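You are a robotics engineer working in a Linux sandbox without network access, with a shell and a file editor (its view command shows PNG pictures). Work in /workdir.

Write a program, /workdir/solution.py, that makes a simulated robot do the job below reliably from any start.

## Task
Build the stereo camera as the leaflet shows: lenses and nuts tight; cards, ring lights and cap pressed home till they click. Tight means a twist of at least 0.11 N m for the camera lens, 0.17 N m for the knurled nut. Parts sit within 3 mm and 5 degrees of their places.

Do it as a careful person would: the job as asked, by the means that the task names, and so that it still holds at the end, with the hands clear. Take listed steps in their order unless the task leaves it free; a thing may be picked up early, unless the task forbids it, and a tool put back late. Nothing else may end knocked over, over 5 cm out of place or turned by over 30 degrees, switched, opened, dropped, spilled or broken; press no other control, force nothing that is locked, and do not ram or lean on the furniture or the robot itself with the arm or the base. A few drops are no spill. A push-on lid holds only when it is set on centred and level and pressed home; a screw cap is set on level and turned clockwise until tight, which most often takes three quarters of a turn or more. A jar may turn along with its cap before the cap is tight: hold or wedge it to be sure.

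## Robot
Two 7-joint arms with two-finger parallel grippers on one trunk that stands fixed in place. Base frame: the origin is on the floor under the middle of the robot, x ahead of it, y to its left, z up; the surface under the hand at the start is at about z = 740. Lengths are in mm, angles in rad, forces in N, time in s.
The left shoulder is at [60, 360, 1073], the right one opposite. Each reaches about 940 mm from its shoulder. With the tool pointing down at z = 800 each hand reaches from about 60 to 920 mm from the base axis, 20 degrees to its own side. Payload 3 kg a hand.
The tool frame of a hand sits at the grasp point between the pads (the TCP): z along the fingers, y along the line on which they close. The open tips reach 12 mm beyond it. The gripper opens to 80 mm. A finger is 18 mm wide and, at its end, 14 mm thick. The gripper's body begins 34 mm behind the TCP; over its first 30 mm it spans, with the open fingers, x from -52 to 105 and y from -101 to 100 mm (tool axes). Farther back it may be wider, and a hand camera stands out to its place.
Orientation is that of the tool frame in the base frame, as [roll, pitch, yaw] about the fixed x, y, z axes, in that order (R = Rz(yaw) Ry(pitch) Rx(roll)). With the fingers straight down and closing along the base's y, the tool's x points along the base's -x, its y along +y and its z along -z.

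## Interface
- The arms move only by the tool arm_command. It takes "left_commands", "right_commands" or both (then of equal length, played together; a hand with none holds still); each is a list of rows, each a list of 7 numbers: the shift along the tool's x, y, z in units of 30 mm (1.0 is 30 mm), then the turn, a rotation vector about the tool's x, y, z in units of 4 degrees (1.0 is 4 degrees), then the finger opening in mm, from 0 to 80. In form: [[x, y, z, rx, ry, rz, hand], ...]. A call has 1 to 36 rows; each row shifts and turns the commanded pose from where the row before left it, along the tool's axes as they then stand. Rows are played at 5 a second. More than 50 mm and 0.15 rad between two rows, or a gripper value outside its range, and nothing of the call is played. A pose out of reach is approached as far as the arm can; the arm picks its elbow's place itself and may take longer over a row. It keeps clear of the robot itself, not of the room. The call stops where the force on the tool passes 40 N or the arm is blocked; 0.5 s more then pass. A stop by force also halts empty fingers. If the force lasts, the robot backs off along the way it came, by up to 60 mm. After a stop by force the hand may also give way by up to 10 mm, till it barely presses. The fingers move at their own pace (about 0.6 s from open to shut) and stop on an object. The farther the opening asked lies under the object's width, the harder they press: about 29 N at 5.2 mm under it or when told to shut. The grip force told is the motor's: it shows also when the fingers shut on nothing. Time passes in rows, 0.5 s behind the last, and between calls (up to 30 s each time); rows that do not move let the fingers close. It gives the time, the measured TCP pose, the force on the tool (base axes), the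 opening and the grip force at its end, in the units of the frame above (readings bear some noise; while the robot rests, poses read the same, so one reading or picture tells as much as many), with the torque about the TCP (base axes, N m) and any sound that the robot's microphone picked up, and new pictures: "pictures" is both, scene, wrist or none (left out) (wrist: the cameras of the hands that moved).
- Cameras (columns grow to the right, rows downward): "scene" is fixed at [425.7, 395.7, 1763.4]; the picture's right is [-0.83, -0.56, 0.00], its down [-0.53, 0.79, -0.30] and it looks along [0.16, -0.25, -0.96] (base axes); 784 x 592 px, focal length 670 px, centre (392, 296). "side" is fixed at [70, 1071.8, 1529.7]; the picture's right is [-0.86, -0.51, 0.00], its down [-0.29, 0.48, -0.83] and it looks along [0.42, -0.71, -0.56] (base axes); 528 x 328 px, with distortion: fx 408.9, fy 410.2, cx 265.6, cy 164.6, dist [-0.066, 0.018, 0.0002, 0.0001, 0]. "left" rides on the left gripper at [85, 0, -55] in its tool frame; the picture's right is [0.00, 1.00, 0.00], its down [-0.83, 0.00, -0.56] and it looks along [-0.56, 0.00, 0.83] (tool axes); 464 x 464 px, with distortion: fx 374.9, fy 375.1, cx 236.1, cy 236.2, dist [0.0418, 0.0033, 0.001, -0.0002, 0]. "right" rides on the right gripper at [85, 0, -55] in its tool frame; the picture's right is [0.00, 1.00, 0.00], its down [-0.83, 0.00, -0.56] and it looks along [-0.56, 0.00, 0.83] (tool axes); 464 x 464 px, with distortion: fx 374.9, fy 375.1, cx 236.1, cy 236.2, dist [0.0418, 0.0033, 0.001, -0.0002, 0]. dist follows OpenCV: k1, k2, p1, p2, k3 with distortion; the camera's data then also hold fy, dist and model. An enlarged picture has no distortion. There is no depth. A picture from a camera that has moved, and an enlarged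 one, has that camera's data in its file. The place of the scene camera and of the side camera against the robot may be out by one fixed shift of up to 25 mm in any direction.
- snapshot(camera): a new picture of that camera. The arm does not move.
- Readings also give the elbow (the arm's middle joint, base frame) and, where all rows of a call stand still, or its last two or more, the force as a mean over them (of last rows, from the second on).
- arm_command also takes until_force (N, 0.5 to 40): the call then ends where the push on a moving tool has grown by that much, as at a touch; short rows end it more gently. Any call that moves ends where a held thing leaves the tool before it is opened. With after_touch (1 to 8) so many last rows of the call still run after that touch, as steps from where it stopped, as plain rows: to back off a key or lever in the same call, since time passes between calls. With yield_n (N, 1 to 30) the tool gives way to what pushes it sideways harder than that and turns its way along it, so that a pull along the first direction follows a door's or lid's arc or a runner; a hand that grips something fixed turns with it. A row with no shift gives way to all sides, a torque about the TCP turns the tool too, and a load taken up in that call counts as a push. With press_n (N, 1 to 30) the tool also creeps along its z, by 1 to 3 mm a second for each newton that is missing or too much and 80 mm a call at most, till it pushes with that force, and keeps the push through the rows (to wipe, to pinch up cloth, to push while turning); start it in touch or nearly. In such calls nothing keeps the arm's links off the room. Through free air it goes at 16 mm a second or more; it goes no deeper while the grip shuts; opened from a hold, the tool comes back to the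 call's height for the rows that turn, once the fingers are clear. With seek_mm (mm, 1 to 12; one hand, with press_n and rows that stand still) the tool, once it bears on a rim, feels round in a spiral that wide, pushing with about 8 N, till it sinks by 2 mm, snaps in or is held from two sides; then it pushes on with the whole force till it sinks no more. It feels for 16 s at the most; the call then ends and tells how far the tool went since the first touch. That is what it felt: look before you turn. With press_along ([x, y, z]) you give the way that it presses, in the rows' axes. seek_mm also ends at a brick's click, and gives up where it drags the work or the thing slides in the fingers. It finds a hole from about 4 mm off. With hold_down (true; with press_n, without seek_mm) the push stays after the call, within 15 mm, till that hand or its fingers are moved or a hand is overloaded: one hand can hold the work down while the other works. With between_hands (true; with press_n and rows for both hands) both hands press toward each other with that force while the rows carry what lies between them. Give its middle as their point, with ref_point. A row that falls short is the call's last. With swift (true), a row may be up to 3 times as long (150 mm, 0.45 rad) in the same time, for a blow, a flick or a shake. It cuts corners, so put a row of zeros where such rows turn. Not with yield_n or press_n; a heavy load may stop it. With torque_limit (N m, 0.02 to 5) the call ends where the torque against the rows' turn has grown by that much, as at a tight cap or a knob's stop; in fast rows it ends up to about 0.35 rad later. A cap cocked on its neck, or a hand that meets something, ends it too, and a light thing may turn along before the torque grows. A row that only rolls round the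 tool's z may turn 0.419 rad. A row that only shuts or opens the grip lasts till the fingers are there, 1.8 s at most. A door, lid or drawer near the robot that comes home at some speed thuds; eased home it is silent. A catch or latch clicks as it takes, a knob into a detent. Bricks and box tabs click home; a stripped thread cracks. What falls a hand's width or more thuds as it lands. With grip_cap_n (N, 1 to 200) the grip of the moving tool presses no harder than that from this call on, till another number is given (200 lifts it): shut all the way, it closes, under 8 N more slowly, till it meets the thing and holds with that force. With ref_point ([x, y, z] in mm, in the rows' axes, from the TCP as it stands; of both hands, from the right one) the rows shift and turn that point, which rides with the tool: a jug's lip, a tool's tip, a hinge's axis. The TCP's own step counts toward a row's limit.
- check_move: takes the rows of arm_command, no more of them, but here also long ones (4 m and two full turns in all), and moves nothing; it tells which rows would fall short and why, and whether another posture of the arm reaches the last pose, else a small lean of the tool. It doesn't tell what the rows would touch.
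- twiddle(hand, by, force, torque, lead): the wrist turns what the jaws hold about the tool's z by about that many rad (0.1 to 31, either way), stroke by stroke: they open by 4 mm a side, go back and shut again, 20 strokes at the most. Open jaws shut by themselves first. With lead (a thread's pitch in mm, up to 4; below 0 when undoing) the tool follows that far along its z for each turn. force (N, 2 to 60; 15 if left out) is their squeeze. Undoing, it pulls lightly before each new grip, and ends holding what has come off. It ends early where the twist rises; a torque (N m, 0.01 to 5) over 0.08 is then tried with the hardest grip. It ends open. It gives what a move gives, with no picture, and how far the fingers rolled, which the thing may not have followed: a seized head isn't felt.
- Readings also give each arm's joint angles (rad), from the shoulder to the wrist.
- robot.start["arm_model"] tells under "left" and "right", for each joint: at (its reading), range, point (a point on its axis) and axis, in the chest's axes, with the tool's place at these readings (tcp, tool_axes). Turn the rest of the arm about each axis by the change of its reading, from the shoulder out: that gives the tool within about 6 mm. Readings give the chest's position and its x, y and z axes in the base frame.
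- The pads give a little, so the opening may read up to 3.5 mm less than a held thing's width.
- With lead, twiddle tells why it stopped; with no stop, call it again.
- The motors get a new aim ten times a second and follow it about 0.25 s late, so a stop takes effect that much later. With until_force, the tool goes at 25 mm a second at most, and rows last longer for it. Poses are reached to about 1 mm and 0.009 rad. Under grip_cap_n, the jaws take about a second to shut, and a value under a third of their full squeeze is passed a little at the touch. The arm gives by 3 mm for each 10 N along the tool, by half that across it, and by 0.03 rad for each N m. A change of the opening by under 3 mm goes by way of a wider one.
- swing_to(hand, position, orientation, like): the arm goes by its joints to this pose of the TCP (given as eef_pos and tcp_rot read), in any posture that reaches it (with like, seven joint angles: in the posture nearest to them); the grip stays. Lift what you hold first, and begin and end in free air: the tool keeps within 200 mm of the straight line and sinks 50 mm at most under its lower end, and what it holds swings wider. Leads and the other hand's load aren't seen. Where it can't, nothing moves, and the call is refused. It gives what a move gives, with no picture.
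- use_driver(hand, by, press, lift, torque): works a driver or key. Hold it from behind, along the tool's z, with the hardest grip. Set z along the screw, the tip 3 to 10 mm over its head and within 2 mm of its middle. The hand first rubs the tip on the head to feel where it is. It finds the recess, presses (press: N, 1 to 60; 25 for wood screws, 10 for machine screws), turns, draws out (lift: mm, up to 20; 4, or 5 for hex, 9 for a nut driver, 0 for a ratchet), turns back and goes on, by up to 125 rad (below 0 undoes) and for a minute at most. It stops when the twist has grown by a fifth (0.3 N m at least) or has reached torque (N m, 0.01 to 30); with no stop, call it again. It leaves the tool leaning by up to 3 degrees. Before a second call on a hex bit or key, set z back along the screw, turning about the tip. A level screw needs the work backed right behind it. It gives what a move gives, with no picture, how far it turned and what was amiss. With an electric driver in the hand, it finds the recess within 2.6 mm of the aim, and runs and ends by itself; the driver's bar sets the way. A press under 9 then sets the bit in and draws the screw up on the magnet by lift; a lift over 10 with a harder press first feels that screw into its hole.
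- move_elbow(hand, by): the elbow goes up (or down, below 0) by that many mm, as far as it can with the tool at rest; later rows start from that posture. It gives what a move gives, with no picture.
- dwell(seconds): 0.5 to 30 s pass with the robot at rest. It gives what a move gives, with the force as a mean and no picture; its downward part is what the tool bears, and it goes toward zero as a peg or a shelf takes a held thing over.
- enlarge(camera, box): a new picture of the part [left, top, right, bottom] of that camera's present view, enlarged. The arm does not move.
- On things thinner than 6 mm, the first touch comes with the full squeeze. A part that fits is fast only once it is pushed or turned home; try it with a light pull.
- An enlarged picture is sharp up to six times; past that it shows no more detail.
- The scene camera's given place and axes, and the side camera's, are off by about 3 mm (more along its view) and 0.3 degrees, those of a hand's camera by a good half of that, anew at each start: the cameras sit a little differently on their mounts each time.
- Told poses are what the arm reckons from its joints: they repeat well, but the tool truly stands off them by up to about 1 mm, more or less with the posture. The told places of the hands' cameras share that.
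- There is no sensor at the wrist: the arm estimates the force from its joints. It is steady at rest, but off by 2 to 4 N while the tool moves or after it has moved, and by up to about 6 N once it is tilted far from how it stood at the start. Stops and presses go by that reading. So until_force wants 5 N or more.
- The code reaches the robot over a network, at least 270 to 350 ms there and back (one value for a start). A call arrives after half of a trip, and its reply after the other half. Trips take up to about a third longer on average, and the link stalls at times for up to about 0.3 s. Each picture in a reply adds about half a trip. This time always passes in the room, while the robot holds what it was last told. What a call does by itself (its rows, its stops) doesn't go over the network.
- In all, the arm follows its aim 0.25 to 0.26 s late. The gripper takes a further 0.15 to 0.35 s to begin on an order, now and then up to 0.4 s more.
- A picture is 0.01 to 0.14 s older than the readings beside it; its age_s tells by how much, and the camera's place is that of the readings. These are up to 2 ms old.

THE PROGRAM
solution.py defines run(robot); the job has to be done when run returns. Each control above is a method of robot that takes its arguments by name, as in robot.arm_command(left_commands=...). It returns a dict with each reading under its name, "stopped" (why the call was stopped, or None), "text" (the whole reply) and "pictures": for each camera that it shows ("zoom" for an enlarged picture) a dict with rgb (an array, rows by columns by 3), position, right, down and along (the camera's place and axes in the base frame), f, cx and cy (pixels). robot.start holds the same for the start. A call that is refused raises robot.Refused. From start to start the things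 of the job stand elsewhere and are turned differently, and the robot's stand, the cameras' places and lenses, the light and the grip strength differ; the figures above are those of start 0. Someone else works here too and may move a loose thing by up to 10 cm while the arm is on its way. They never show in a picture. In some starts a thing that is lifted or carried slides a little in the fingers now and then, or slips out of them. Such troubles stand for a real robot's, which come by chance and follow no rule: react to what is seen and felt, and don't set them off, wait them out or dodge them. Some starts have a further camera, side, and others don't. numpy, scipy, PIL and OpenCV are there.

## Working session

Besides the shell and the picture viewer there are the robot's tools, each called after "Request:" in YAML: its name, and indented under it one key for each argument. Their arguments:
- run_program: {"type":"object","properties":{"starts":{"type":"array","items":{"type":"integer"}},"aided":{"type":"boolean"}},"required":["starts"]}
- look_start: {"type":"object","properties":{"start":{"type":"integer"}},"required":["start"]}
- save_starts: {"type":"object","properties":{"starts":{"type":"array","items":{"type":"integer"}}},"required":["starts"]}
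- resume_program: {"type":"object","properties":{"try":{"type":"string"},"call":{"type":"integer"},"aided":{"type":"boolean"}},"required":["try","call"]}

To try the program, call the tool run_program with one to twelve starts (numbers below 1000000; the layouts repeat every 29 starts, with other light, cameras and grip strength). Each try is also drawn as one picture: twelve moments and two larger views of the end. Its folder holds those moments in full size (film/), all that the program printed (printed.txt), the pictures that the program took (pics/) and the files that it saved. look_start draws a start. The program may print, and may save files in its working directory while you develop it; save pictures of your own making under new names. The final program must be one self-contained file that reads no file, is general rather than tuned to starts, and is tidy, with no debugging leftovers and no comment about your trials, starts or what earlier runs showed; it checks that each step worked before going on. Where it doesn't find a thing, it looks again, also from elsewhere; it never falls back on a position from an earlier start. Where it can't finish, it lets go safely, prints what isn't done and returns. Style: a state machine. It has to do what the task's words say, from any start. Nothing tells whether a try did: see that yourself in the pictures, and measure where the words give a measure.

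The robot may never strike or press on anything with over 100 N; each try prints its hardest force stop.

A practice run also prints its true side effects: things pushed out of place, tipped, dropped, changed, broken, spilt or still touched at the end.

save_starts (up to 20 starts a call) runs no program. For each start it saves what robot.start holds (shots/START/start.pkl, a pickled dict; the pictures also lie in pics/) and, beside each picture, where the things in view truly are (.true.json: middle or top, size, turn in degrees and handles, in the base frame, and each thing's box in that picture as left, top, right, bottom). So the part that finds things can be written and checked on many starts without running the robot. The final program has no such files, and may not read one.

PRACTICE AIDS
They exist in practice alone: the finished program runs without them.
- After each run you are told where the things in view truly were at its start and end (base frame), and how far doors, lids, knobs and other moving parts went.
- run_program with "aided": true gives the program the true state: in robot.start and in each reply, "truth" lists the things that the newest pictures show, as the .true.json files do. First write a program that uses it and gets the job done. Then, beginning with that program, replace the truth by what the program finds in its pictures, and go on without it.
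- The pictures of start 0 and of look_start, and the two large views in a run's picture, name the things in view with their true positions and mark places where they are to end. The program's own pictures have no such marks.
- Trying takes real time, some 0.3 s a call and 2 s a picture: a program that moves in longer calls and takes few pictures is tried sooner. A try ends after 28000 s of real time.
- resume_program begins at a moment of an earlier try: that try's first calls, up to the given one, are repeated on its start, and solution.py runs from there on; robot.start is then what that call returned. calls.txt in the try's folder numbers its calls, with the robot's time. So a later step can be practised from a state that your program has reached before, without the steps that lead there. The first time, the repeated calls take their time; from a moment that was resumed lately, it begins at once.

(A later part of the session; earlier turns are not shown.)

View /workdir/v/a.png

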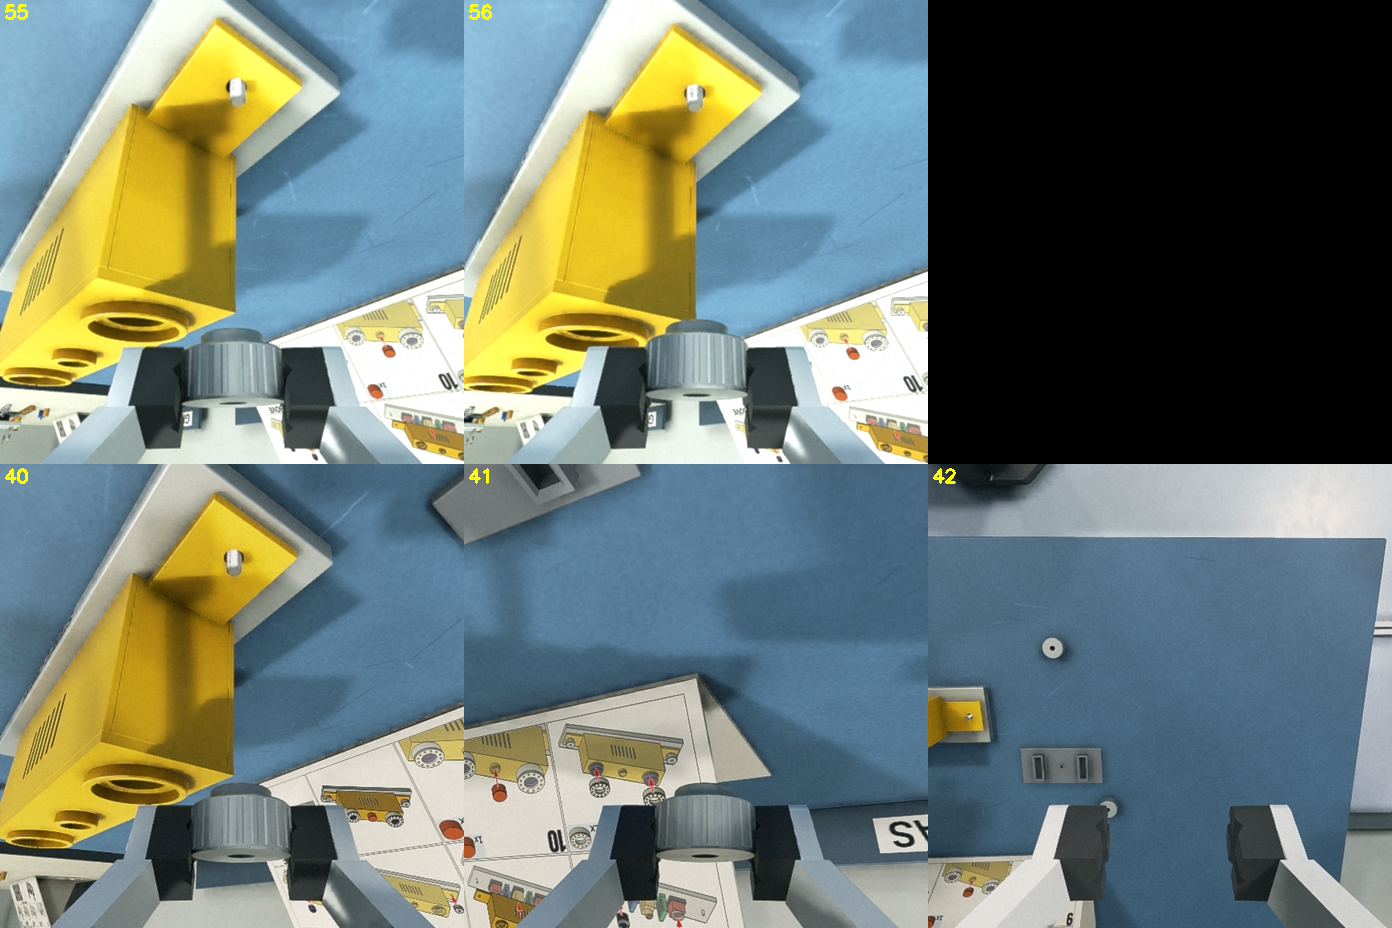

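```bash
cd /workdir && ls && wc -l src/*.py && cat build.sh && cat src/f_build.py
```

```text
__pycache__
brief.sh
build.sh
collect1.py
crop.py
dev.py
drops.py
ed.py
exp2.py
exp3.py
exp_common.py
exp_drag.py
exp_drop.py
exp_head.py
exp_hood.py
exp_nut.py
exp_slip.py
exp_tight.py
fake.py
fin.py
fk.py
leaf.py
lib0.py
lib1.py
meas.py
mkrooms.py
mont.py
pics
rat.py
rect.py
rooms.pkl
runs
sd.py
sd2.py
seg.sh
short.sh
shots
slides.py
slips.py
solution.py
solution_032.py
src
src_017
src_019
src_024
src_027
src_029
src_030
src_032
src_035
start0
t1.py
t10.py
t11.py
t12.py
t13.py
t14.py
t15.py
t16.py
t17.py
t18.py
t19.py
t2.py
t20.py
t21.py
t22.py
t23.py
t24.py
t25.py
t26.py
t27.py
t28.py
t29.py
t3.py
t4.py
t5.py
t6.py
t7.py
t8.py
t9.py
tab.py
v
viewdata.py
viewsurvey.py
why.sh
   273 src/a_shapes.py
   249 src/b_vision.py
   201 src/c_survey.py
   213 src/c_tumbled.py
   229 src/d_arm.py
   612 src/e_plan.py
   644 src/f_build.py
    77 src/z_debug.py
  2498 total
#!/bin/bash
# build.sh [debug] [extra file]
cd /workdir
cat src/[a-y]_*.py > solution.py
if [ "$1" = debug ]; then
  echo "STATES_TO_LOG = [n for n in 'survey calibrate choose examine sight approach grasp drag carry set_down put_down fasten start_thread spin ratchet tighten push_home inspect tick_off recover finish'.split() if hasattr(Builder, n)]" >> solution.py
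  cat src/z_debug.py >> solution.py
  [ -n "$2" ] && cat $2 >> solution.py
fi
python -m py_compile solution.py && wc -l solution.py


# ---------------------------------------------------------------------------------------------
# The state machine
# ---------------------------------------------------------------------------------------------

SEARCH_ORDER = ('hood', 'leaflet', 'green card', 'blue card', 'holder', 'ring light', 'projector',
                'cube', 'filter', 'cap', 'nut', 'lens')
HOLDER_FLOOR = TABLE + 5
CLEAR_HEIGHT = TABLE + 92       # above any loose part
SEATED = 2.2                    # how far from home a part may be seen and count as there
MOST_SETBACKS, MOST_CHOICES = 16, 50    # for one step

# Where to try a card's slot, along and across it.
TAPS = [(1.6, 0), (-1.6, 0), (0, 1.4), (0, -1.4), (1.6, 1.4), (-1.6, -1.4), (1.6, -1.4),
        (-1.6, 1.4), (3.2, 0), (-3.2, 0)]

# Where the hands look from, as [x, y, z, yaw, tilt]: first from the robot's side, then from others.
FIRST_VIEWS = {
    'left': [(620, 480, 1150, 0, 20), (740, 300, 1100, 0, 0), (620, 180, 1150, 0, 20)],
    'right': [(620, -340, 1150, 0, 20), (740, -160, 1100, 0, 0), (620, -100, 1150, 0, 20)],
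}
OTHER_VIEWS = {
    'left': [(720, 620, 1060, 30, 15), (790, 380, 1060, -90, 15), (770, 160, 1060, -90, 15),
             (520, 200, 1060, -90, 25), (540, 560, 1100, 0, 20)],
    'right': [(720, -400, 1060, -30, 15), (790, -300, 1060, 90, 15), (770, -130, 1060, 90, 15),
              (520, -150, 1060, 90, 25), (540, -420, 1100, 0, 20)],
}


class Builder:
    """Works through the leaflet. Each state is a method that returns the next one."""

    def __init__(self, robot):
        self.robot = robot
        self.arms = [Arm(robot, 'left'), Arm(robot, 'right')]
        self.base, self.mounted, self.loose, self.fixtures = None, [], [], {}
        self.tabletop, self.searched, self.mirages = None, None, []
        self.move, self.stale = None, False
        self.begin_step()

    def begin_step(self):
        self.setbacks, self.choices, self.failed = 0, 0, []
        self.watchful, self.fastened = True, False

    def run(self):
        state = self.survey
        while state and self.setbacks <= MOST_SETBACKS + 3:
            try:
                state = state()
            except (Setback, self.robot.Refused, ValueError) as trouble:
                print(f'Setback: {trouble}')
                self.setbacks += 1
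                state = self.recover
        for kind, _ in STEPS[len(self.mounted):]:
            print(f'Not done: {kind}')

    @property
    def assembly(self):
        return [self.base] + self.mounted if self.base else []

    @property
    def scene(self):
        return self.assembly + self.loose + list(self.fixtures.values())

    @property
    def missing(self):
        """The kinds of the parts that are still to be fitted and are not on the map."""
        wanted = Counter(kind for kind, _ in STEPS[len(self.mounted):])
        return list((wanted - Counter(thing.kind for thing in self.loose)).elements())

    def seat(self):
        """Where the part of the present step belongs, judged from the part that takes it."""
        kind, along = step = STEPS[len(self.mounted)]
        seat = nominal_seat(self.base, step)
        host = self.host(seat)
        seat.position[:2] = host.to_room([0 if host.kind == 'cube' else along, 0, 0])[:2]
        return seat

    def host(self, seat):
        return min((thing for thing in self.assembly if thing.kind == SEATINGS[seat.kind].host),
                   key=lambda thing: np.linalg.norm(thing.position - seat.position))

    # ----- Getting about -----

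    def clear_height(self, arm, poses):
        """The least height of the TCP at which hand and load clear everything at these poses."""
        load = [arm.load.outline(10.0)] if arm.load else []
        points = np.vstack([BODY_POINTS, finger_points(round(arm.opening))] + load)
        poses = np.array([at_height(pose, 0) for pose in poses])
        height = (24 if arm.load else 16) - Ground(self.scene).headroom(poses, points, 18).min()
        if arm.load and self.move.is_on_the_spot:
            return height
        return max(height, CLEAR_HEIGHT - TABLE - BARE_TABLE.headroom(poses, points, 2).min())

    def travel(self, arm, goal):
        """Takes a hand over everything to a pose, or as far down toward it as is clear."""
        for other in self.arms:
            if other is not arm or arm.winding.max() > WOUND and not arm.load:
                self.park(other)
        self.cross(arm, goal)

    def cross(self, arm, goal):
        pace, goal = LADEN if arm.load else SWIFT, np.array(goal, float)
        goal = arm.drawn_in([at_height(goal, max(goal[2], self.clear_height(arm, [goal])))])[0]
        start, change = arm.pose, goal - arm.pose
        count = 1 + int(max(np.linalg.norm(change[:2]) / pace[0],
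                            np.linalg.norm(change[3:]) / pace[1]))
        first = at_height(start, max(start[2], min(goal[2], CLEAR_HEIGHT)))
        path = np.linspace(first, goal, 3 * count + 1)
        path[:, 2] = np.maximum(path[:, 2], self.clear_height(arm, arm.drawn_in(path)))
        if path[0, 2] > start[2] + 1:
            arm.to_height(path[0, 2], LADEN if arm.load else STEADY).wait()
        for pose in arm.drawn_in(path[3::3]):
            arm.to(pose, (1.4 * pace[0], pace[1] + 0.1))
        if path[-1, 2] > goal[2] + 1:
            arm.wait().to(goal, STEADY)
        arm.wait().play(swift=pace is SWIFT)
        if np.abs(arm.measured - goal).max() > 3:
            arm.to(goal).wait().play()
        if np.abs(arm.measured - goal).max() > 6:
            self.failed.append((arm, goal))
            raise OutOfReach(f'the {arm.side} arm fell short')

    def park(self, arm):
        rest = np.array([420, 570 * arm.sign, FREE_AIR, 0, 0, 0])
        if np.abs(arm.pose - rest).max() > 10:
            with suppress(Setback):
                self.cross(arm, rest)
        if np.abs(arm.pose - rest).max() > 10 or (arm.winding > [WOUND, 0.75, 0.75]).any():
            arm.unwind(rest)

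    # ----- Looking -----

    def look_from(self, arm, pose):
        """A picture from a pose, or from as near to it as the arm gets."""
        with suppress(OutOfReach):
            self.travel(arm, pose)
        return arm.look()

    def observe(self, arm):
        """Takes a picture, and notes if it shows something near the hand that is not on the map."""
        view = arm.look()
        if self.watchful:
            survey = Survey([view])
            for thing in self.scene + ([arm.held] if arm.load else []):
                survey.explain(thing, 10.0)
            strange = survey.share(set(HUES) - {'table', 'blue'}, TABLE + 10) > 0.8
            near = np.linalg.norm(GRID - arm.pose[:2], axis=2) < 220
            strange = (strange & near & self.tabletop).astype(np.uint8)
            self.stale |= bool(cv2.erode(strange, np.ones((4, 4), np.uint8)).any())
        return view

    def locate_assembly(self, view, seat, load=()):
        """Fits what is built so far, above all around a seat."""
        level = slide(Z, TABLE - self.base.position[2])
        rest = without(self.scene, *self.assembly) + list(load)
        trials = [(level, on_table(self.base, 4, 1), 0), (level, on_table(self.base, 10, 3), 0.05)]
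        _, group = best_fit([view], self.assembly, rest, trials, seat.position)
        ways = on_table(self.base, 1, 0.5) + [slide(Z, 0.7)]
        score, count = fit([view], group, rest, ways, False, seat.position)
        if score < 0.35 or count < 40:
            raise Setback('the base is not where it was')
        self.base, *self.mounted = group
        host = self.host(seat)
        if host is not self.base:
            ways = [slide(X, 0.4), slide(Y, 0.4), swivel(Z, 0.2)]
            fit([view], [host], self.assembly + rest, ways, False, seat.position)

    def locate_stud(self, view, seat):
        """Moves a nut's seat to where the stud itself shows, since the hood has some play."""
        stud = Thing('stud', seat.position, seat.axes)
        if fit([view], [stud], self.mounted, on_table(stud, 3, 0))[0] > 0.6:
            seat.position = stud.position

    def measure_load(self, arm, view):
        """Fits the held part, to learn how it lies in the fingers, in which it may have slid."""
        part, (along, across, _) = arm.held, turn(Z, arm.pose[3]).T
        lever = part.position - arm.measured[:3]

        def trial(drop, swing, sideways, upward, degrees, handicap):
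            twist = slide(turn(across, swing) @ lever - lever - drop * Z, 1) + swivel(across, swing)
            ways = [slide(along, sideways), slide(Z, upward), swivel(across, degrees),
                    slide(across, 0.7)]
            return twist, ways + ([] if part.looks_round else [swivel(Z, 0.5)]), handicap

        trials = [trial(0, 0, 0.8, 0.4, 0.3, 0), trial(0, 0, 2, 0.7, 2, 0.1)]
        for drop in np.arange(6, min(part.corners()[:, 2].max() - arm.pose[2] + 18, 27), 9):
            trials += [trial(drop, 0, 1, 2.5, 3, 0.15), trial(drop, 0, 1.5, 2.5, 6, 0.25)]
        if self.move.retries:
            trials += [trial(0, swing, 2, 2, 3, 0.15) for swing in (-18, -9, 9, 18)]
        score, (part,) = best_fit([view], [part], self.scene, trials)
        if score > 0.3:
            rise = part.position[2] - arm.held.position[2]
            part.position[2] -= rise * (0 < rise < 3)   # the arm knows heights better than that
            arm.load = in_tool(part, arm.measured)

    def search(self, views, faintest):
        """Brings the map up to date. Tells whether it then has the base and all the parts."""
        survey = Survey(views)
        self.searched = survey.tabletop
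        self.tabletop = self.searched if self.tabletop is None else self.tabletop
        if not self.find_assembly(survey):
            return False
        for thing in self.assembly:
            survey.explain(thing)
        self.loose = [thing for thing in self.loose
                      if thing.certainty == GUESSED or survey.still_shows(thing, self.scene)]
        for thing in self.loose:
            survey.explain(thing)
        for kind in SEARCH_ORDER:
            (self.find_standing if kind in SEATINGS else self.find_fixture)(survey, kind)
        for kind in self.missing:
            if kind == self.seat().kind or sum(mirage.kind == kind for mirage in self.mirages) < 2:
                merit, guess = likeliest_place(kind, views, self.scene, self.searched, self.mirages)
                self.loose += [guess] if merit > faintest else []
        return not self.missing

    def find_assembly(self, survey):
        """Looks for what is built so far, both where it was and where its colours show."""
        anchor = next((thing for thing in self.mounted if thing.kind == 'hood'), self.base)
        model = (standing(anchor.kind, 0, 0, 0, anchor.position[2]) if anchor
                 else standing('base', 0, 0))
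        found = [thing for sure, thing in survey.find(model, 1, []) if sure > 0.4]
        if not self.mounted:
            self.base = found[0] if found else self.base
            return bool(found)
        views = {survey.best_view(thing, self.loose) for thing in [anchor] + found}
        twists = [np.r_[(thing.position - anchor.position)[:2], 0, 0, 0, 0]
                  + swivel(Z, wrap(thing.yaw - anchor.yaw, SYMMETRY[anchor.kind]))
                  for thing in [anchor] + found]
        score, group = best_fit(list(views), self.assembly, [],
                                [(twist, on_table(anchor, 5, 2), 0) for twist in twists])
        if score > 0.35:
            self.base, *self.mounted = group
        return score > 0.35

    def find_standing(self, survey, kind):
        """Looks for missing parts that stand. Once one may have fallen, that is only a guess."""
        model = standing(kind, 0, 0, 0, HOLDER_FLOOR if 'card' in kind else TABLE)
        for sure, thing in survey.find(model, self.missing.count(kind), self.scene):
            if sure * credit(thing.middle, kind, self.mirages) > (0.5 if self.move else 0.28):
                thing.certainty = GUESSED if self.move else PRESUMED
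                self.loose.append(thing)
                survey.explain(thing)

    def find_fixture(self, survey, kind):
        """Notes the leaflet, or the holder that the cards stand in."""
        cards = [thing.position[:2] for thing in self.loose if 'card' in thing.kind]
        if kind not in self.fixtures:
            if kind == 'leaflet' and (board := survey.leaflet()):
                self.fixtures[kind] = board
            gap = cards[1] - cards[0] if len(cards) == 2 else np.zeros(2)
            if kind == 'holder' and 45 < np.linalg.norm(gap) < 75:
                yaw = np.degrees(np.arctan2(gap[1], gap[0]))
                self.fixtures[kind] = standing(kind, *np.mean(cards, 0), yaw)
        if kind in self.fixtures:
            survey.explain(self.fixtures[kind], 4.0)

    def strike_off(self, thing):
        self.loose = without(self.loose, thing)
        self.mirages.append(thing)
        raise Setback(f'the {thing.kind} is not where it was thought to be')

    # ----- States that find out what to do -----

    def survey(self):
        views = []
        for places, faintest in ((FIRST_VIEWS, 0.3), (OTHER_VIEWS, 0.02)):
            views += [self.look_from(arm, [*place, 0])
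                      for arm in self.arms for place in places[arm.side]]
            if self.search(views, faintest):
                break
        self.stale = False
        if not self.base:
            raise Setback('the base is nowhere to be seen')
        return self.calibrate

    def calibrate(self):
        """Each hand looks at the base from three sides to learn how its camera sits."""
< truncated lines 387-433 >
...     if has_entered(part, seat):
            is_fast = self.fastened or part.kind not in THREADS and not SEATINGS[part.kind].clicks
            if is_fast and part.position[2] - seat.position[2] < SEATED:
                return self.tick_off
            part = seat.placed([*seat.position[:2], part.position[2]], seat.axes)
        part.certainty = EXAMINED
        self.loose.append(part)
        return self.choose

    # ----- States that move a part -----

    def sight(self):
        """The hood hides the base from the hand that holds it, so that hand looks beforehand."""
        arm = self.move.arm
        self.travel(arm, at_height(self.move.place, 900))
        self.locate_assembly(self.observe(arm), self.move.target)
        self.move.target = self.seat()
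        return self.approach

    def approach(self):
        """Looks at the part from just above it, and takes aim."""
        move, arm, is_long = self.move, self.move.arm, self.move.part.is_long
        arm.opening = min(move.width + (LOOSE if move.is_resumed else WIDE), 80)
        self.travel(arm, [*move.pick[:2], move.pick[2] + (90 if is_long else 60), move.pick[3],
                          max(move.pick[4], -26), move.pick[5]])
        view, part = self.observe(arm), move.part.copy()
        score, count = fit([view], [part], without(self.scene, move.part),
                           on_table(part, 4, 2 if is_long else 5))
        if score < 0.25 and move.part.certainty == PRESUMED:
            self.strike_off(move.part)
        if score < (0.55 if move.part.certainty == PRESUMED else 0.3) or count < 25:
            self.failed.append((arm, move.pick))
            move.part.certainty = GUESSED
        if self.stale or move.part.certainty == GUESSED:
            return self.choose
        swing = Rotation.from_matrix(part.axes @ move.part.axes.T).as_rotvec(degrees=True)[2]
        move.pick = turned_about(move.pick, move.part.middle, swing)
        move.pick[:3] += part.middle - move.part.middle
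        move.part.position, move.part.axes = part.position, part.axes
        for pose in [move.pick] + ([move.place] if abs(move.place[4]) > 28 else []):
            if not arm.reaches([at_height(pose, arm.pose[2]), pose]):
                self.failed.append((arm, pose))
                return self.choose
        return self.grasp

    def grasp(self):
        move, arm = self.move, self.move.arm
        short = move.pick - slide(tool_axes(move.pick)[:, 2], 7 * move.part.is_long)
        arm.to_over(short, move.part.corners()[:, 2].max() + 20 - short[2])
        arm.to(short, GUARDED).to(move.pick, GUARDED)
        is_stopped = arm.play(until_force=10) and arm.pose[2] > move.pick[2] + 2
        if not is_stopped:
            arm.grip(move.width + move.squeeze).wait().play(grip_cap_n=200)
        if is_stopped or not arm.grips(move.width):
            self.failed.append((arm, move.pick))
            move.part.certainty = GUESSED
            raise Setback(f'the fingers did not get hold of the {move.part.kind}')
        if move.is_drag:
            return self.drag
        arm.load, self.fastened = in_tool(move.part, at_height(move.pick, arm.measured[2])), False
        self.loose = without(self.loose, move.part)
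        self.base = None if move.part is self.base else self.base
        if move.is_resumed:
            return self.fasten
        arm.to_height(arm.pose[2] + 14, (7, 2))
        return self.carry

    def drag(self):
        """Slides the camera without lifting it, and has the table looked over afterward."""
        move, arm = self.move, self.move.arm
        start = arm.measured
        arm.to(np.r_[move.place[:2], arm.pose[2:]], GUARDED).wait().play(until_force=20)
        for thing in self.assembly:
            thing.position[:2] += (arm.measured - start)[:2]
        self.open_hand()
        self.cross(arm, arm.pose)
        return self.survey

    def carry(self):
        move, arm = self.move, self.move.arm
        self.travel(arm, move.place)
        self.check_hold(arm)
        if not move.is_tumble:
            view = self.observe(arm)
            self.measure_load(arm, view)
            if move.is_step and arm.load.kind != 'hood':
                self.locate_assembly(view, move.target, [arm.held])
                move.target = self.seat()
            if move.is_step and arm.load.kind == 'nut':
                self.locate_stud(view, move.target)
        return self.set_down

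    def check_hold(self, arm):
        if not arm.grips(self.move.width):
            raise Setback(f'the {self.move.part.kind} has left the fingers')

    def set_down(self):
        """Lowers the part by touch, and feels for the opening if it lands on the rim."""
        move, arm = self.move, self.move.arm
        kind = move.part.kind
        is_slotted = move.is_step or 'card' in kind and not move.is_tumble
        seating = SEATINGS[kind] if is_slotted else Seating(0, 0, 9)
        goal = move.place.copy() if move.is_tumble else arm.pose_for(move.target, move.place)
        if move.is_step:
            goal[2] += TABLE - self.base.position[2] + (kind in THREADS and THREADS[kind].travel)
        arm.clicked = False
        arm.to_over(goal, 70 if kind == 'hood' else seating.depth + 24)
        if is_slotted:
            arm.grip(move.width + FIRM).play()
        if not arm.to(at_height(goal, goal[2] + seating.depth + 6), GUARDED).play(until_force=9):
            arm.to(at_height(arm.pose + goal - arm.measured, arm.pose[2] - 2), CREEP)

        def is_in():
            return arm.clicked or arm.measured[2] - goal[2] < seating.entered

        for force in (6, 12):
            arm.to_height(goal[2] - 0.3 * force - 3, CREEP).play(until_force=force)
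            if is_in():
                break
        if is_slotted and not is_in():
            self.feel_for_opening(arm, is_in)
        self.check_hold(arm)
        if not is_in():
            raise Setback(f'the {kind} does not go in')
        return self.fasten if move.is_step else self.put_down

    def feel_for_opening(self, arm, is_in):
        """Seeks the opening for a part that has landed on its rim."""
        kind, centre = arm.load.kind, arm.pose
        if 'card' in kind:          # rubbing on the rim would swivel it in the fingers
            for tap in TAPS:
                above = centre + slide(turn(Z, centre[3]) @ [*tap, 3], 1)
                arm.to_height(above[2], CREEP).to(above, CREEP).wait()
                arm.to_height(centre[2] - 8, CREEP).play(until_force=7)
                if is_in():
                    break
        elif kind in THREADS:       # a harder push would drag the base
            for phase in np.linspace(0, np.pi, 30):
                radius = (2 + self.move.retries) * np.sin(phase)
                arm.to(centre + slide(turn(Z, 458 * phase) @ X, radius))
            arm.wait(3).play(press_n=3)
        else:
            arm.wait(3).play(press_n=9, seek_mm=3)

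    def let_go(self, part, certainty):
        """Takes a part off the hand's account and puts it on the map."""
        self.move.arm.load, part.certainty = None, certainty
        if part.kind == 'base':
            self.base = part
        else:
            self.loose.append(part)

    def open_hand(self):
        arm = self.move.arm
        arm.grip(max(self.move.width + LOOSE, arm.opening)).wait()
        arm.to_height(arm.pose[2] + 24, (8, 2))

    def put_down(self):
        move, arm = self.move, self.move.arm
        if move.is_tumble:
            self.let_go(move.target, GUESSED)
        else:
            held, floor = arm.held, move.target.position[2]
            self.let_go(standing(held.kind, *held.position[:2], held.yaw, floor), PRESUMED)
        self.open_hand()
        self.cross(arm, arm.pose)
        return self.choose

    # ----- States that fasten a part in its seat -----

    def fasten(self):
        move, arm = self.move, self.move.arm
        if move.part.kind in THREADS:
            return self.start_thread
        home = arm.pose_for(move.target, arm.pose)[2]
        self.let_go(move.target, GUESSED)
        clicks = SEATINGS[move.part.kind].clicks
        if clicks or move.is_resumed:
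            arm.grip(move.width + FIRM).to_height(home - 8, CREEP).play(until_force=18)
        self.open_hand()
        return self.push_home if clicks and not arm.clicked else self.inspect

    def push_home(self):
        """Presses on a part with the fingertips, where the grip was too weak to make it click."""
        move, arm = self.move, self.move.arm
        tip = tool_axes(move.place) @ [-9 * np.sign(round(move.place[4])), 0, 12]
        top = at_height(move.target.position, move.target.corners()[:, 2].max())
        touch = np.r_[top - tip, move.place[3:]]
        above = at_height(touch, touch[2] + 23)
        arm.to_height(above[2]).grip(move.width - 24).to(above).play()
        self.fastened = arm.to_height(touch[2] - 14, CREEP).play(until_force=30)
        arm.to(above, (8, 2))
        return self.inspect

    def start_thread(self):
        """Turns the part under a light push, swaying a little so that it finds the thread."""
        move, arm = self.move, self.move.arm
        thread, start, centre = THREADS[move.part.kind], arm.pose, arm.held.position
        for index, angle in enumerate(np.linspace(0, thread.stroke, 7)[1:]):
            sway = slide([np.cos(2.2 * index), np.sin(2.2 * index), 0], 0.8 * (index < 5))
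            arm.to(turned_about(start, centre, -angle) + sway, (5, 8))
        arm.play(press_n=4)
        self.check_hold(arm)
        move.target.position[:2] = arm.held.position[:2]
        self.let_go(move.target, GUESSED)
        move.place = GRIPS[move.part.kind][0].pose(move.target, move.place[3], thread.tilt)
        move.place[2] += thread.travel - 1
        arm.grip(move.width + LOOSE).to(screwed(move.place, thread.stroke)).play()
        return self.ratchet if thread.tilt else self.spin

    def spin(self):
        """Screws a part home with the wrist alone."""
        arm, thread = self.move.arm, THREADS[self.move.part.kind]
        for _ in range(3):
            if arm.twiddle(by=12, force=15, torque=thread.torque, lead=thread.pitch):
                self.fastened = True
                self.open_hand()
                return self.inspect
        raise Setback(f'the {self.move.part.kind} does not get tight')

    def ratchet(self):
        """Runs a part down its thread in short strokes of a leaning hand, which clears the hood."""
        move, arm, thread = self.move, self.move.arm, THREADS[self.move.part.kind]
        turns = (move.part.position[2] - move.target.position[2] if move.is_resumed
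                 else thread.travel) / thread.pitch
        for _ in range(int(360 * turns / thread.stroke / 3)):
            for _ in range(3):
                arm.grip(move.width + LOOSE).to(move.place, STROKE).grip(move.width + GENTLE)
                arm.to(screwed(move.place, thread.stroke), STROKE).wait()
            arm.play(swift=True)
            self.check_hold(arm)
        return self.tighten

    def tighten(self):
        """Goes on in firm strokes that begin slowly, till two of them have met the full twist.

        In some postures the arm does not feel the twist. A part whose height was measured before
        it was taken up again has then had two turns to spare, and the pads have slipped on it.
        """
        move, arm, thread = self.move, self.move.arm, THREADS[self.move.part.kind]
        place, met = at_height(move.place, move.place[2] - 3), 0
        for _ in range(11):
            arm.grip(move.width + LOOSE).to(place, STROKE).wait().play(swift=True)
            arm.grip(0).wait().play(grip_cap_n=31)
            self.check_hold(arm)
            is_tight = arm.to(screwed(place, 21), CREEP).wait().play(torque_limit=thread.torque)
            arm.to(screwed(place, 36 if is_tight else thread.stroke), GUARDED).wait().play()
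            met += is_tight
            if met == 2:
                break
        if met < 2 and not move.is_resumed:
            raise Setback(f'the {move.part.kind} does not get tight')
        self.fastened = True
        self.open_hand()
        return self.inspect

    def inspect(self):
        """Looks whether the part sits where it should. If in doubt, it is left to be examined."""
        move, arm = self.move, self.move.arm
        self.cross(arm, [*move.place[:2], move.place[2] + (95 if move.part.kind == 'hood' else 60),
                         move.place[3], max(move.place[4], -26), 0])
        view = self.observe(arm)
        if move.part.kind != 'hood':
            self.locate_assembly(view, move.target)
        part, across = self.seat(), turn(Z, arm.pose[3])[:, 1]
        ways = [slide(Z, 3), slide(across, 1)]
        score, _ = fit([view], [part], without(self.scene, move.target), ways)
        is_seen_home = score > 0.5 and abs(part.position[2] - self.seat().position[2]) < SEATED
        if not is_seen_home and not (SEATINGS[part.kind].clicks and arm.clicked):
            return self.choose
        self.loose.remove(move.target)
        return self.tick_off

    def tick_off(self):
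        self.mounted.append(self.seat())
        self.mirages = []
        self.begin_step()
        return self.choose

    # ----- States for when something goes wrong, and for the end -----

    def recover(self):
        """Tries again with what is still held, or puts it back and looks the table over."""
        move = self.move
        for arm in self.arms:
            arm.rows = []
            arm.take_bearings()
            if arm.load and arm.grips(move.width):
                if self.setbacks > MOST_SETBACKS:
                    return self.finish
                is_futile = arm.had_mishap or arm.load.kind == 'hood'
                move.retries = max(move.retries + 1, MOST_RETRIES * is_futile)
                if move.retries == MOST_RETRIES:
                    self.failed.append((arm, move.place))
                    self.move, self.stale = move.undone(), True
                arm.to_height(arm.pose[2] + 15, (5, 2))
                if arm.winding.max() > WOUND:
                    arm.unwind(arm.pose)
                return self.carry
            arm.load = None
            if arm.opening < arm.reading('grip_width') + 4:
                arm.grip(arm.reading('grip_width') + LOOSE).wait()
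            arm.to_height(max(arm.pose[2], self.clear_height(arm, [arm.pose])), (15, 2)).play()
        return self.survey if self.setbacks <= MOST_SETBACKS else self.finish

    def finish(self):
        """Sets down whatever is still held, and takes both hands clear."""
        for arm in self.arms:
            if arm.load:
                arm.to_height(TABLE, GUARDED).play(until_force=8)
                self.let_go(arm.held, GUESSED)
                self.open_hand()
        for arm in self.arms:
            self.park(arm)


def run(robot):
    Builder(robot).run()
```

```bash
cd /workdir && sed -n 255,312p src/f_build.py
```

```text
                yaw = np.degrees(np.arctan2(gap[1], gap[0]))
                self.fixtures[kind] = standing(kind, *np.mean(cards, 0), yaw)
        if kind in self.fixtures:
            survey.explain(self.fixtures[kind], 4.0)

    def strike_off(self, thing):
        self.loose = without(self.loose, thing)
        self.mirages.append(thing)
        raise Setback(f'the {thing.kind} is not where it was thought to be')

    # ----- States that find out what to do -----

    def survey(self):
        views = []
        for places, faintest in ((FIRST_VIEWS, 0.3), (OTHER_VIEWS, 0.02)):
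            views += [self.look_from(arm, [*place, 0])
                      for arm in self.arms for place in places[arm.side]]
            if self.search(views, faintest):
                break
        self.stale = False
        if not self.base:
            raise Setback('the base is nowhere to be seen')
        return self.calibrate

    def calibrate(self):
        """Each hand looks at the base from three sides to learn how its camera sits."""
        for arm in self.arms[::-1]:
            if arm.mount is None:
                place, bearing = self.base.position[:2], arm.bearing(self.base.position)
                views = [self.look_from(arm, [*place, 900, bearing + twist, 0, 0])
                         for twist in (0, 80, -80)]
                mount, score, misfit = calibrate(views, self.base, self.scene)
                if score < 0.3 or misfit > 0.9:
                    raise Setback('the base is not where it was')
                arm.mount = mount
        return self.choose

    def choose(self):
        self.choices += 1
        if len(self.mounted) == len(STEPS) or self.choices > MOST_CHOICES:
            return self.finish
        if self.stale or any(thing.certainty == GUESSED for thing in self.assembly):
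            self.watchful = False
            return self.survey
        if any(thing.certainty == GUESSED for thing in self.loose):
            return self.examine
        move = Planner(self.arms, self.assembly, self.loose, list(self.fixtures.values()),
                       self.tabletop, self.failed).next_move(self.seat())
        if not move:
            raise Setback(f'there is no way to fetch a {self.seat().kind}')
        self.move = move
        return self.sight if move.is_step and move.part.kind == 'hood' else self.approach

    def examine(self):
        """Looks at a part from three sides to tell how it lies."""
        guess = next(thing for thing in self.loose if thing.certainty == GUESSED)
        arm = min(self.arms, key=lambda arm: np.linalg.norm(arm.shoulder - guess.middle))
        is_far = np.linalg.norm((arm.shoulder - guess.middle)[:2]) > 760
```

```bash
cd /workdir && cat src/d_arm.py
```

```text
# ---------------------------------------------------------------------------------------------
# The arms
# ---------------------------------------------------------------------------------------------
# A pose is [x, y, z, yaw, tilt, roll]. At zero angles the fingers point down and close along y,
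# with the camera on the robot's side. A tilt above zero raises the camera.

# Paces, in mm and degrees a row.
SWIFT, STEADY, LADEN, GUARDED, CREEP = (70, 16), (45, 8), (34, 8), (5, 4), (2, 1.5)
STROKE = (30, 21)
UPPER_ARM, FOREARM, FULL_STRETCH = 326.5, 392.5, 719.0
FREE_AIR = 1040                 # a height at which an arm may swing about
WOUND = 1.5                     # rad; joints turned further than this may run into their ends
MISHAPS = ('left the tool', 'passed its limit', 'blocked')


class Setback(Exception):
    """A step did not go as planned."""


class OutOfReach(Setback):
    """An arm did not get to where it was sent."""


def tool_axes(poses):
    angles = np.asarray(poses)[..., [3, 5, 4]] + [0, 0, 180]
    return Rotation.from_euler('ZXY', angles, degrees=True).as_matrix()


def pose_from(position, axes, near_yaw):
    yaw, roll, tilt = Rotation.from_matrix(axes).as_euler('ZXY', degrees=True)
    return np.r_[position, near_yaw + wrap(yaw - near_yaw), wrap(tilt - 180), roll]


def at_height(pose, z):
    return np.r_[pose[:2], z, pose[3:]]


def screwed(pose, degrees):
    """The pose after a clockwise turn about the vertical through the TCP."""
    return pose - degrees * np.eye(6)[3]


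def in_tool(thing, pose):
    axes = tool_axes(pose)
    return thing.placed((thing.position - pose[:3]) @ axes, axes.T @ thing.axes)


def in_room(load, pose):
    axes = tool_axes(pose)
    return load.placed(pose[:3] + axes @ load.position, axes @ load.axes)


def turned_about(pose, centre, degrees):
    """The pose after a turn about the vertical through `centre`."""
    place = centre[:2] + turn(Z, degrees)[:2, :2] @ (pose[:2] - centre[:2])
    return np.r_[place, pose[2], pose[3] + degrees, pose[4:]]


class Arm:
    """One arm: collects rows, plays them, and keeps track of its pose and of what it holds."""

    def __init__(self, robot, side):
        self.robot, self.side, self.reply = robot, side, robot.start
        self.sign = 1 if side == 'left' else -1
        self.shoulder = np.array(robot.start['chest position']) + [60, 360 * self.sign, 0]
        self.twist_range = (-164 - 45 * self.sign, 164 - 45 * self.sign)
        self.rows, self.opening, self.clicked = [], 80.0, False
        self.mount, self.load = None, None
        self.take_bearings()

    def take_bearings(self):
        """Reads the pose afresh, counting the turns of the wrist from its last joint."""
        twist = self.sign * np.degrees(self.reading('joint angles')[6])
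        self.pose = np.array([0, 0, 0, self.bearing(self.reading('eef_pos')) + twist, 0, 0])
        self.pose = self.measured

    def reading(self, name):
        return np.array(self.reply[f'{self.side}_{name}'], float)

    def grips(self, width):
        return abs(self.reading('grip_width') - width) < 2.5 and self.reading('grip_force') > 3

    @property
    def had_mishap(self):
        return any(words in (self.reply.get('stopped') or '') for words in MISHAPS)

    @property
    def measured(self):
        axes = Rotation.from_euler('xyz', self.reading('tcp_rot')).as_matrix()
        return pose_from(self.reading('eef_pos'), axes, self.pose[3])

    @property
    def held(self):
        return in_room(self.load, self.measured)

    def pose_for(self, target, near):
        """The pose, close to `near`, that has the load upright at a target."""
        axes = tool_axes(near)
        axes = Rotation.from_rotvec(np.cross(axes @ self.load.axes[:, 2], Z)).as_matrix() @ axes
        if target.kind in SYMMETRY:
            yaw = self.load.placed(target.position, axes @ self.load.axes).yaw
            axes = turn(Z, wrap(target.yaw - yaw, min(SYMMETRY[target.kind], 180))) @ axes
        return pose_from(target.position - axes @ self.load.position, axes, near[3])

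    def bearing(self, points):
        off = points[..., :2] - self.shoulder[:2]
        return np.degrees(np.arctan2(off[..., 1], off[..., 0]))

    def posture(self, poses):
        """For each pose: the stretch of the arm, the twist of its wrist, the wrist's place."""
        axes = tool_axes(poses)
        flange = poses[:, :3] - 207 * axes[:, :, 2] - self.shoulder

        def outward(forearm):
            return unit(forearm - axes[:, :, 2] * (forearm * axes[:, :, 2]).sum(1, keepdims=True))

        wrist = flange - 88 * outward(flange)
        stretch, along = np.linalg.norm(wrist, axis=1), unit(wrist)
        bend = (stretch ** 2 + FOREARM ** 2 - UPPER_ARM ** 2) / (2 * stretch * FOREARM)
        bend = bend.clip(-1, 1)
        away = outward(along * bend[:, None]
                       - unit(Z - along * along[:, 2:]) * np.sqrt(1 - bend ** 2)[:, None])
        own, rough = np.einsum('ni,nij->nj', away, axes), poses[:, 3] - self.bearing(poses)
        twist = rough + wrap(np.degrees(np.arctan2(-own[:, 1], -own[:, 0])) - rough)
        return stretch, twist, self.shoulder + flange - 88 * away

    def drawn_in(self, poses):
        """The poses, those out of reach moved toward the shoulder."""
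        poses = np.array(poses, float)
        for _ in range(4):
            excess = np.maximum(self.posture(poses)[0] - (FULL_STRETCH - 4), 0)
            poses[:, :2] -= unit(poses[:, :2] - self.shoulder[:2]) * excess[:, None]
        return poses

    def to(self, goal, pace=STEADY):
        """Adds the rows that lead to a pose."""
        change = goal - self.pose
        count = max(np.linalg.norm(change[:3]) / pace[0], np.linalg.norm(change[3:]) / pace[1], 1)
        for pose in np.linspace(self.pose, goal, int(np.ceil(count - 1e-6)) + 1)[1:]:
            axes = tool_axes(self.pose)
            rotation = Rotation.from_matrix(axes.T @ tool_axes(pose)).as_rotvec(degrees=True)
            self.rows.append([*((pose - self.pose)[:3] @ axes / 30).tolist(),
                              *(rotation / 4).tolist(), self.opening])
            self.pose = pose
        return self

    def to_height(self, z, pace=STEADY):
        return self.to(at_height(self.pose, z), pace)

    def to_over(self, goal, height):
        """Moves level till it is over a pose, then down to `height` above it."""
        self.to(at_height(goal, self.pose[2]))
        self.to_height(min(self.pose[2], goal[2] + height), (25, 2)).play()

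    def wait(self, count=1):
        self.rows += [[0.0] * 6 + [self.opening]] * count
        return self

    def grip(self, opening):
        self.opening = float(np.clip(opening, 0, 80))
        return self.wait()

    def play(self, **options):
        """Plays the rows collected. Only a move that feels its way may stop early."""
        rows, self.rows = self.rows, []
        if 'press_n' in options:
            options['press_along'] = (-Z @ tool_axes(self.measured)).tolist()
        for first in range(0, len(rows), 36):
            self.reply = self.robot.arm_command(
                **{f'{self.side}_commands': rows[first:first + 36]}, **options)
            self.clicked |= any(line.startswith('heard') and ('snap' in line or 'click' in line)
                                for line in self.reply['text'].splitlines())
            if self.reply['stopped']:
                break
        feels = bool(options.keys() & {'until_force', 'press_n', 'torque_limit'})
        stopped, measured = self.reply['stopped'], self.measured
        if stopped or 'seek_mm' in options:
            self.pose = measured
        elif 'press_n' in options:
            self.pose[2] = measured[2] - 0.3 * options['press_n']
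        elif not feels:
            slack = np.array([0.8, 0.8, 0.8, 0.5, 0.5, 0.5])
            self.pose = measured + np.clip(self.pose - measured, -slack, slack)
        if self.load and (self.reading('grip_width') < 4 or self.reading('grip_force') < 3):
            raise Setback(f'the {self.load.kind} has left the fingers')
        if stopped and (not feels or self.had_mishap):
            raise Setback(f'the {self.side} arm was {stopped.split(";")[0]}')
        return bool(stopped)

    def twiddle(self, **options):
        """Turns what stands between the fingers. Tells whether it reached the torque asked for."""
        self.reply = self.robot.twiddle(hand=self.side, **options)
        self.opening = float(self.reading('grip_width'))
        self.take_bearings()
        return 'torque asked' in (self.reply['stopped'] or '')

    @property
    def winding(self):
        """How far the joints that turn about the arm's length are from their middle."""
        return np.abs(self.reading('joint angles')[[0, 2, 4]])

    def unwind(self, pose):
        """Rises into free air and swings over a pose, in the posture that the arm began with."""
        self.to_height(max(self.pose[2], FREE_AIR), LADEN).play()
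        pose = self.drawn_in([at_height(pose, FREE_AIR)])[0]
        self.reply = self.robot.swing_to(
            hand=self.side, position=pose[:3].tolist(),
            orientation=Rotation.from_matrix(tool_axes(pose)).as_euler('xyz').tolist(),
            like=list(self.robot.start[f'{self.side}_joint angles']))
        self.take_bearings()

    def reaches(self, poses):
        """Asks the robot whether the arm could go through these poses from where it stands."""
        start = self.pose
        for pose in poses:
            self.to(pose, (200, 30))
        rows, self.rows, self.pose = self.rows[:36], [], start
        reply = self.robot.check_move(**{f'{self.side}_commands': rows})
        return 'would fall short' not in reply['text']

    def look(self):
        """A new picture of the hand's camera."""
        width = self.robot.start['pictures'][self.side]['rgb'].shape[1]
        picture = self.robot.enlarge(camera=self.side, box=[0, 0, width, width])['pictures']['zoom']
        pose, opening = self.measured, float(self.reading('grip_width'))
        hand = Thing('hand', pose[:3], tool_axes(pose), fingers(opening, 1))
        return View(picture, hand, np.zeros(6) if self.mount is None else self.mount)
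```

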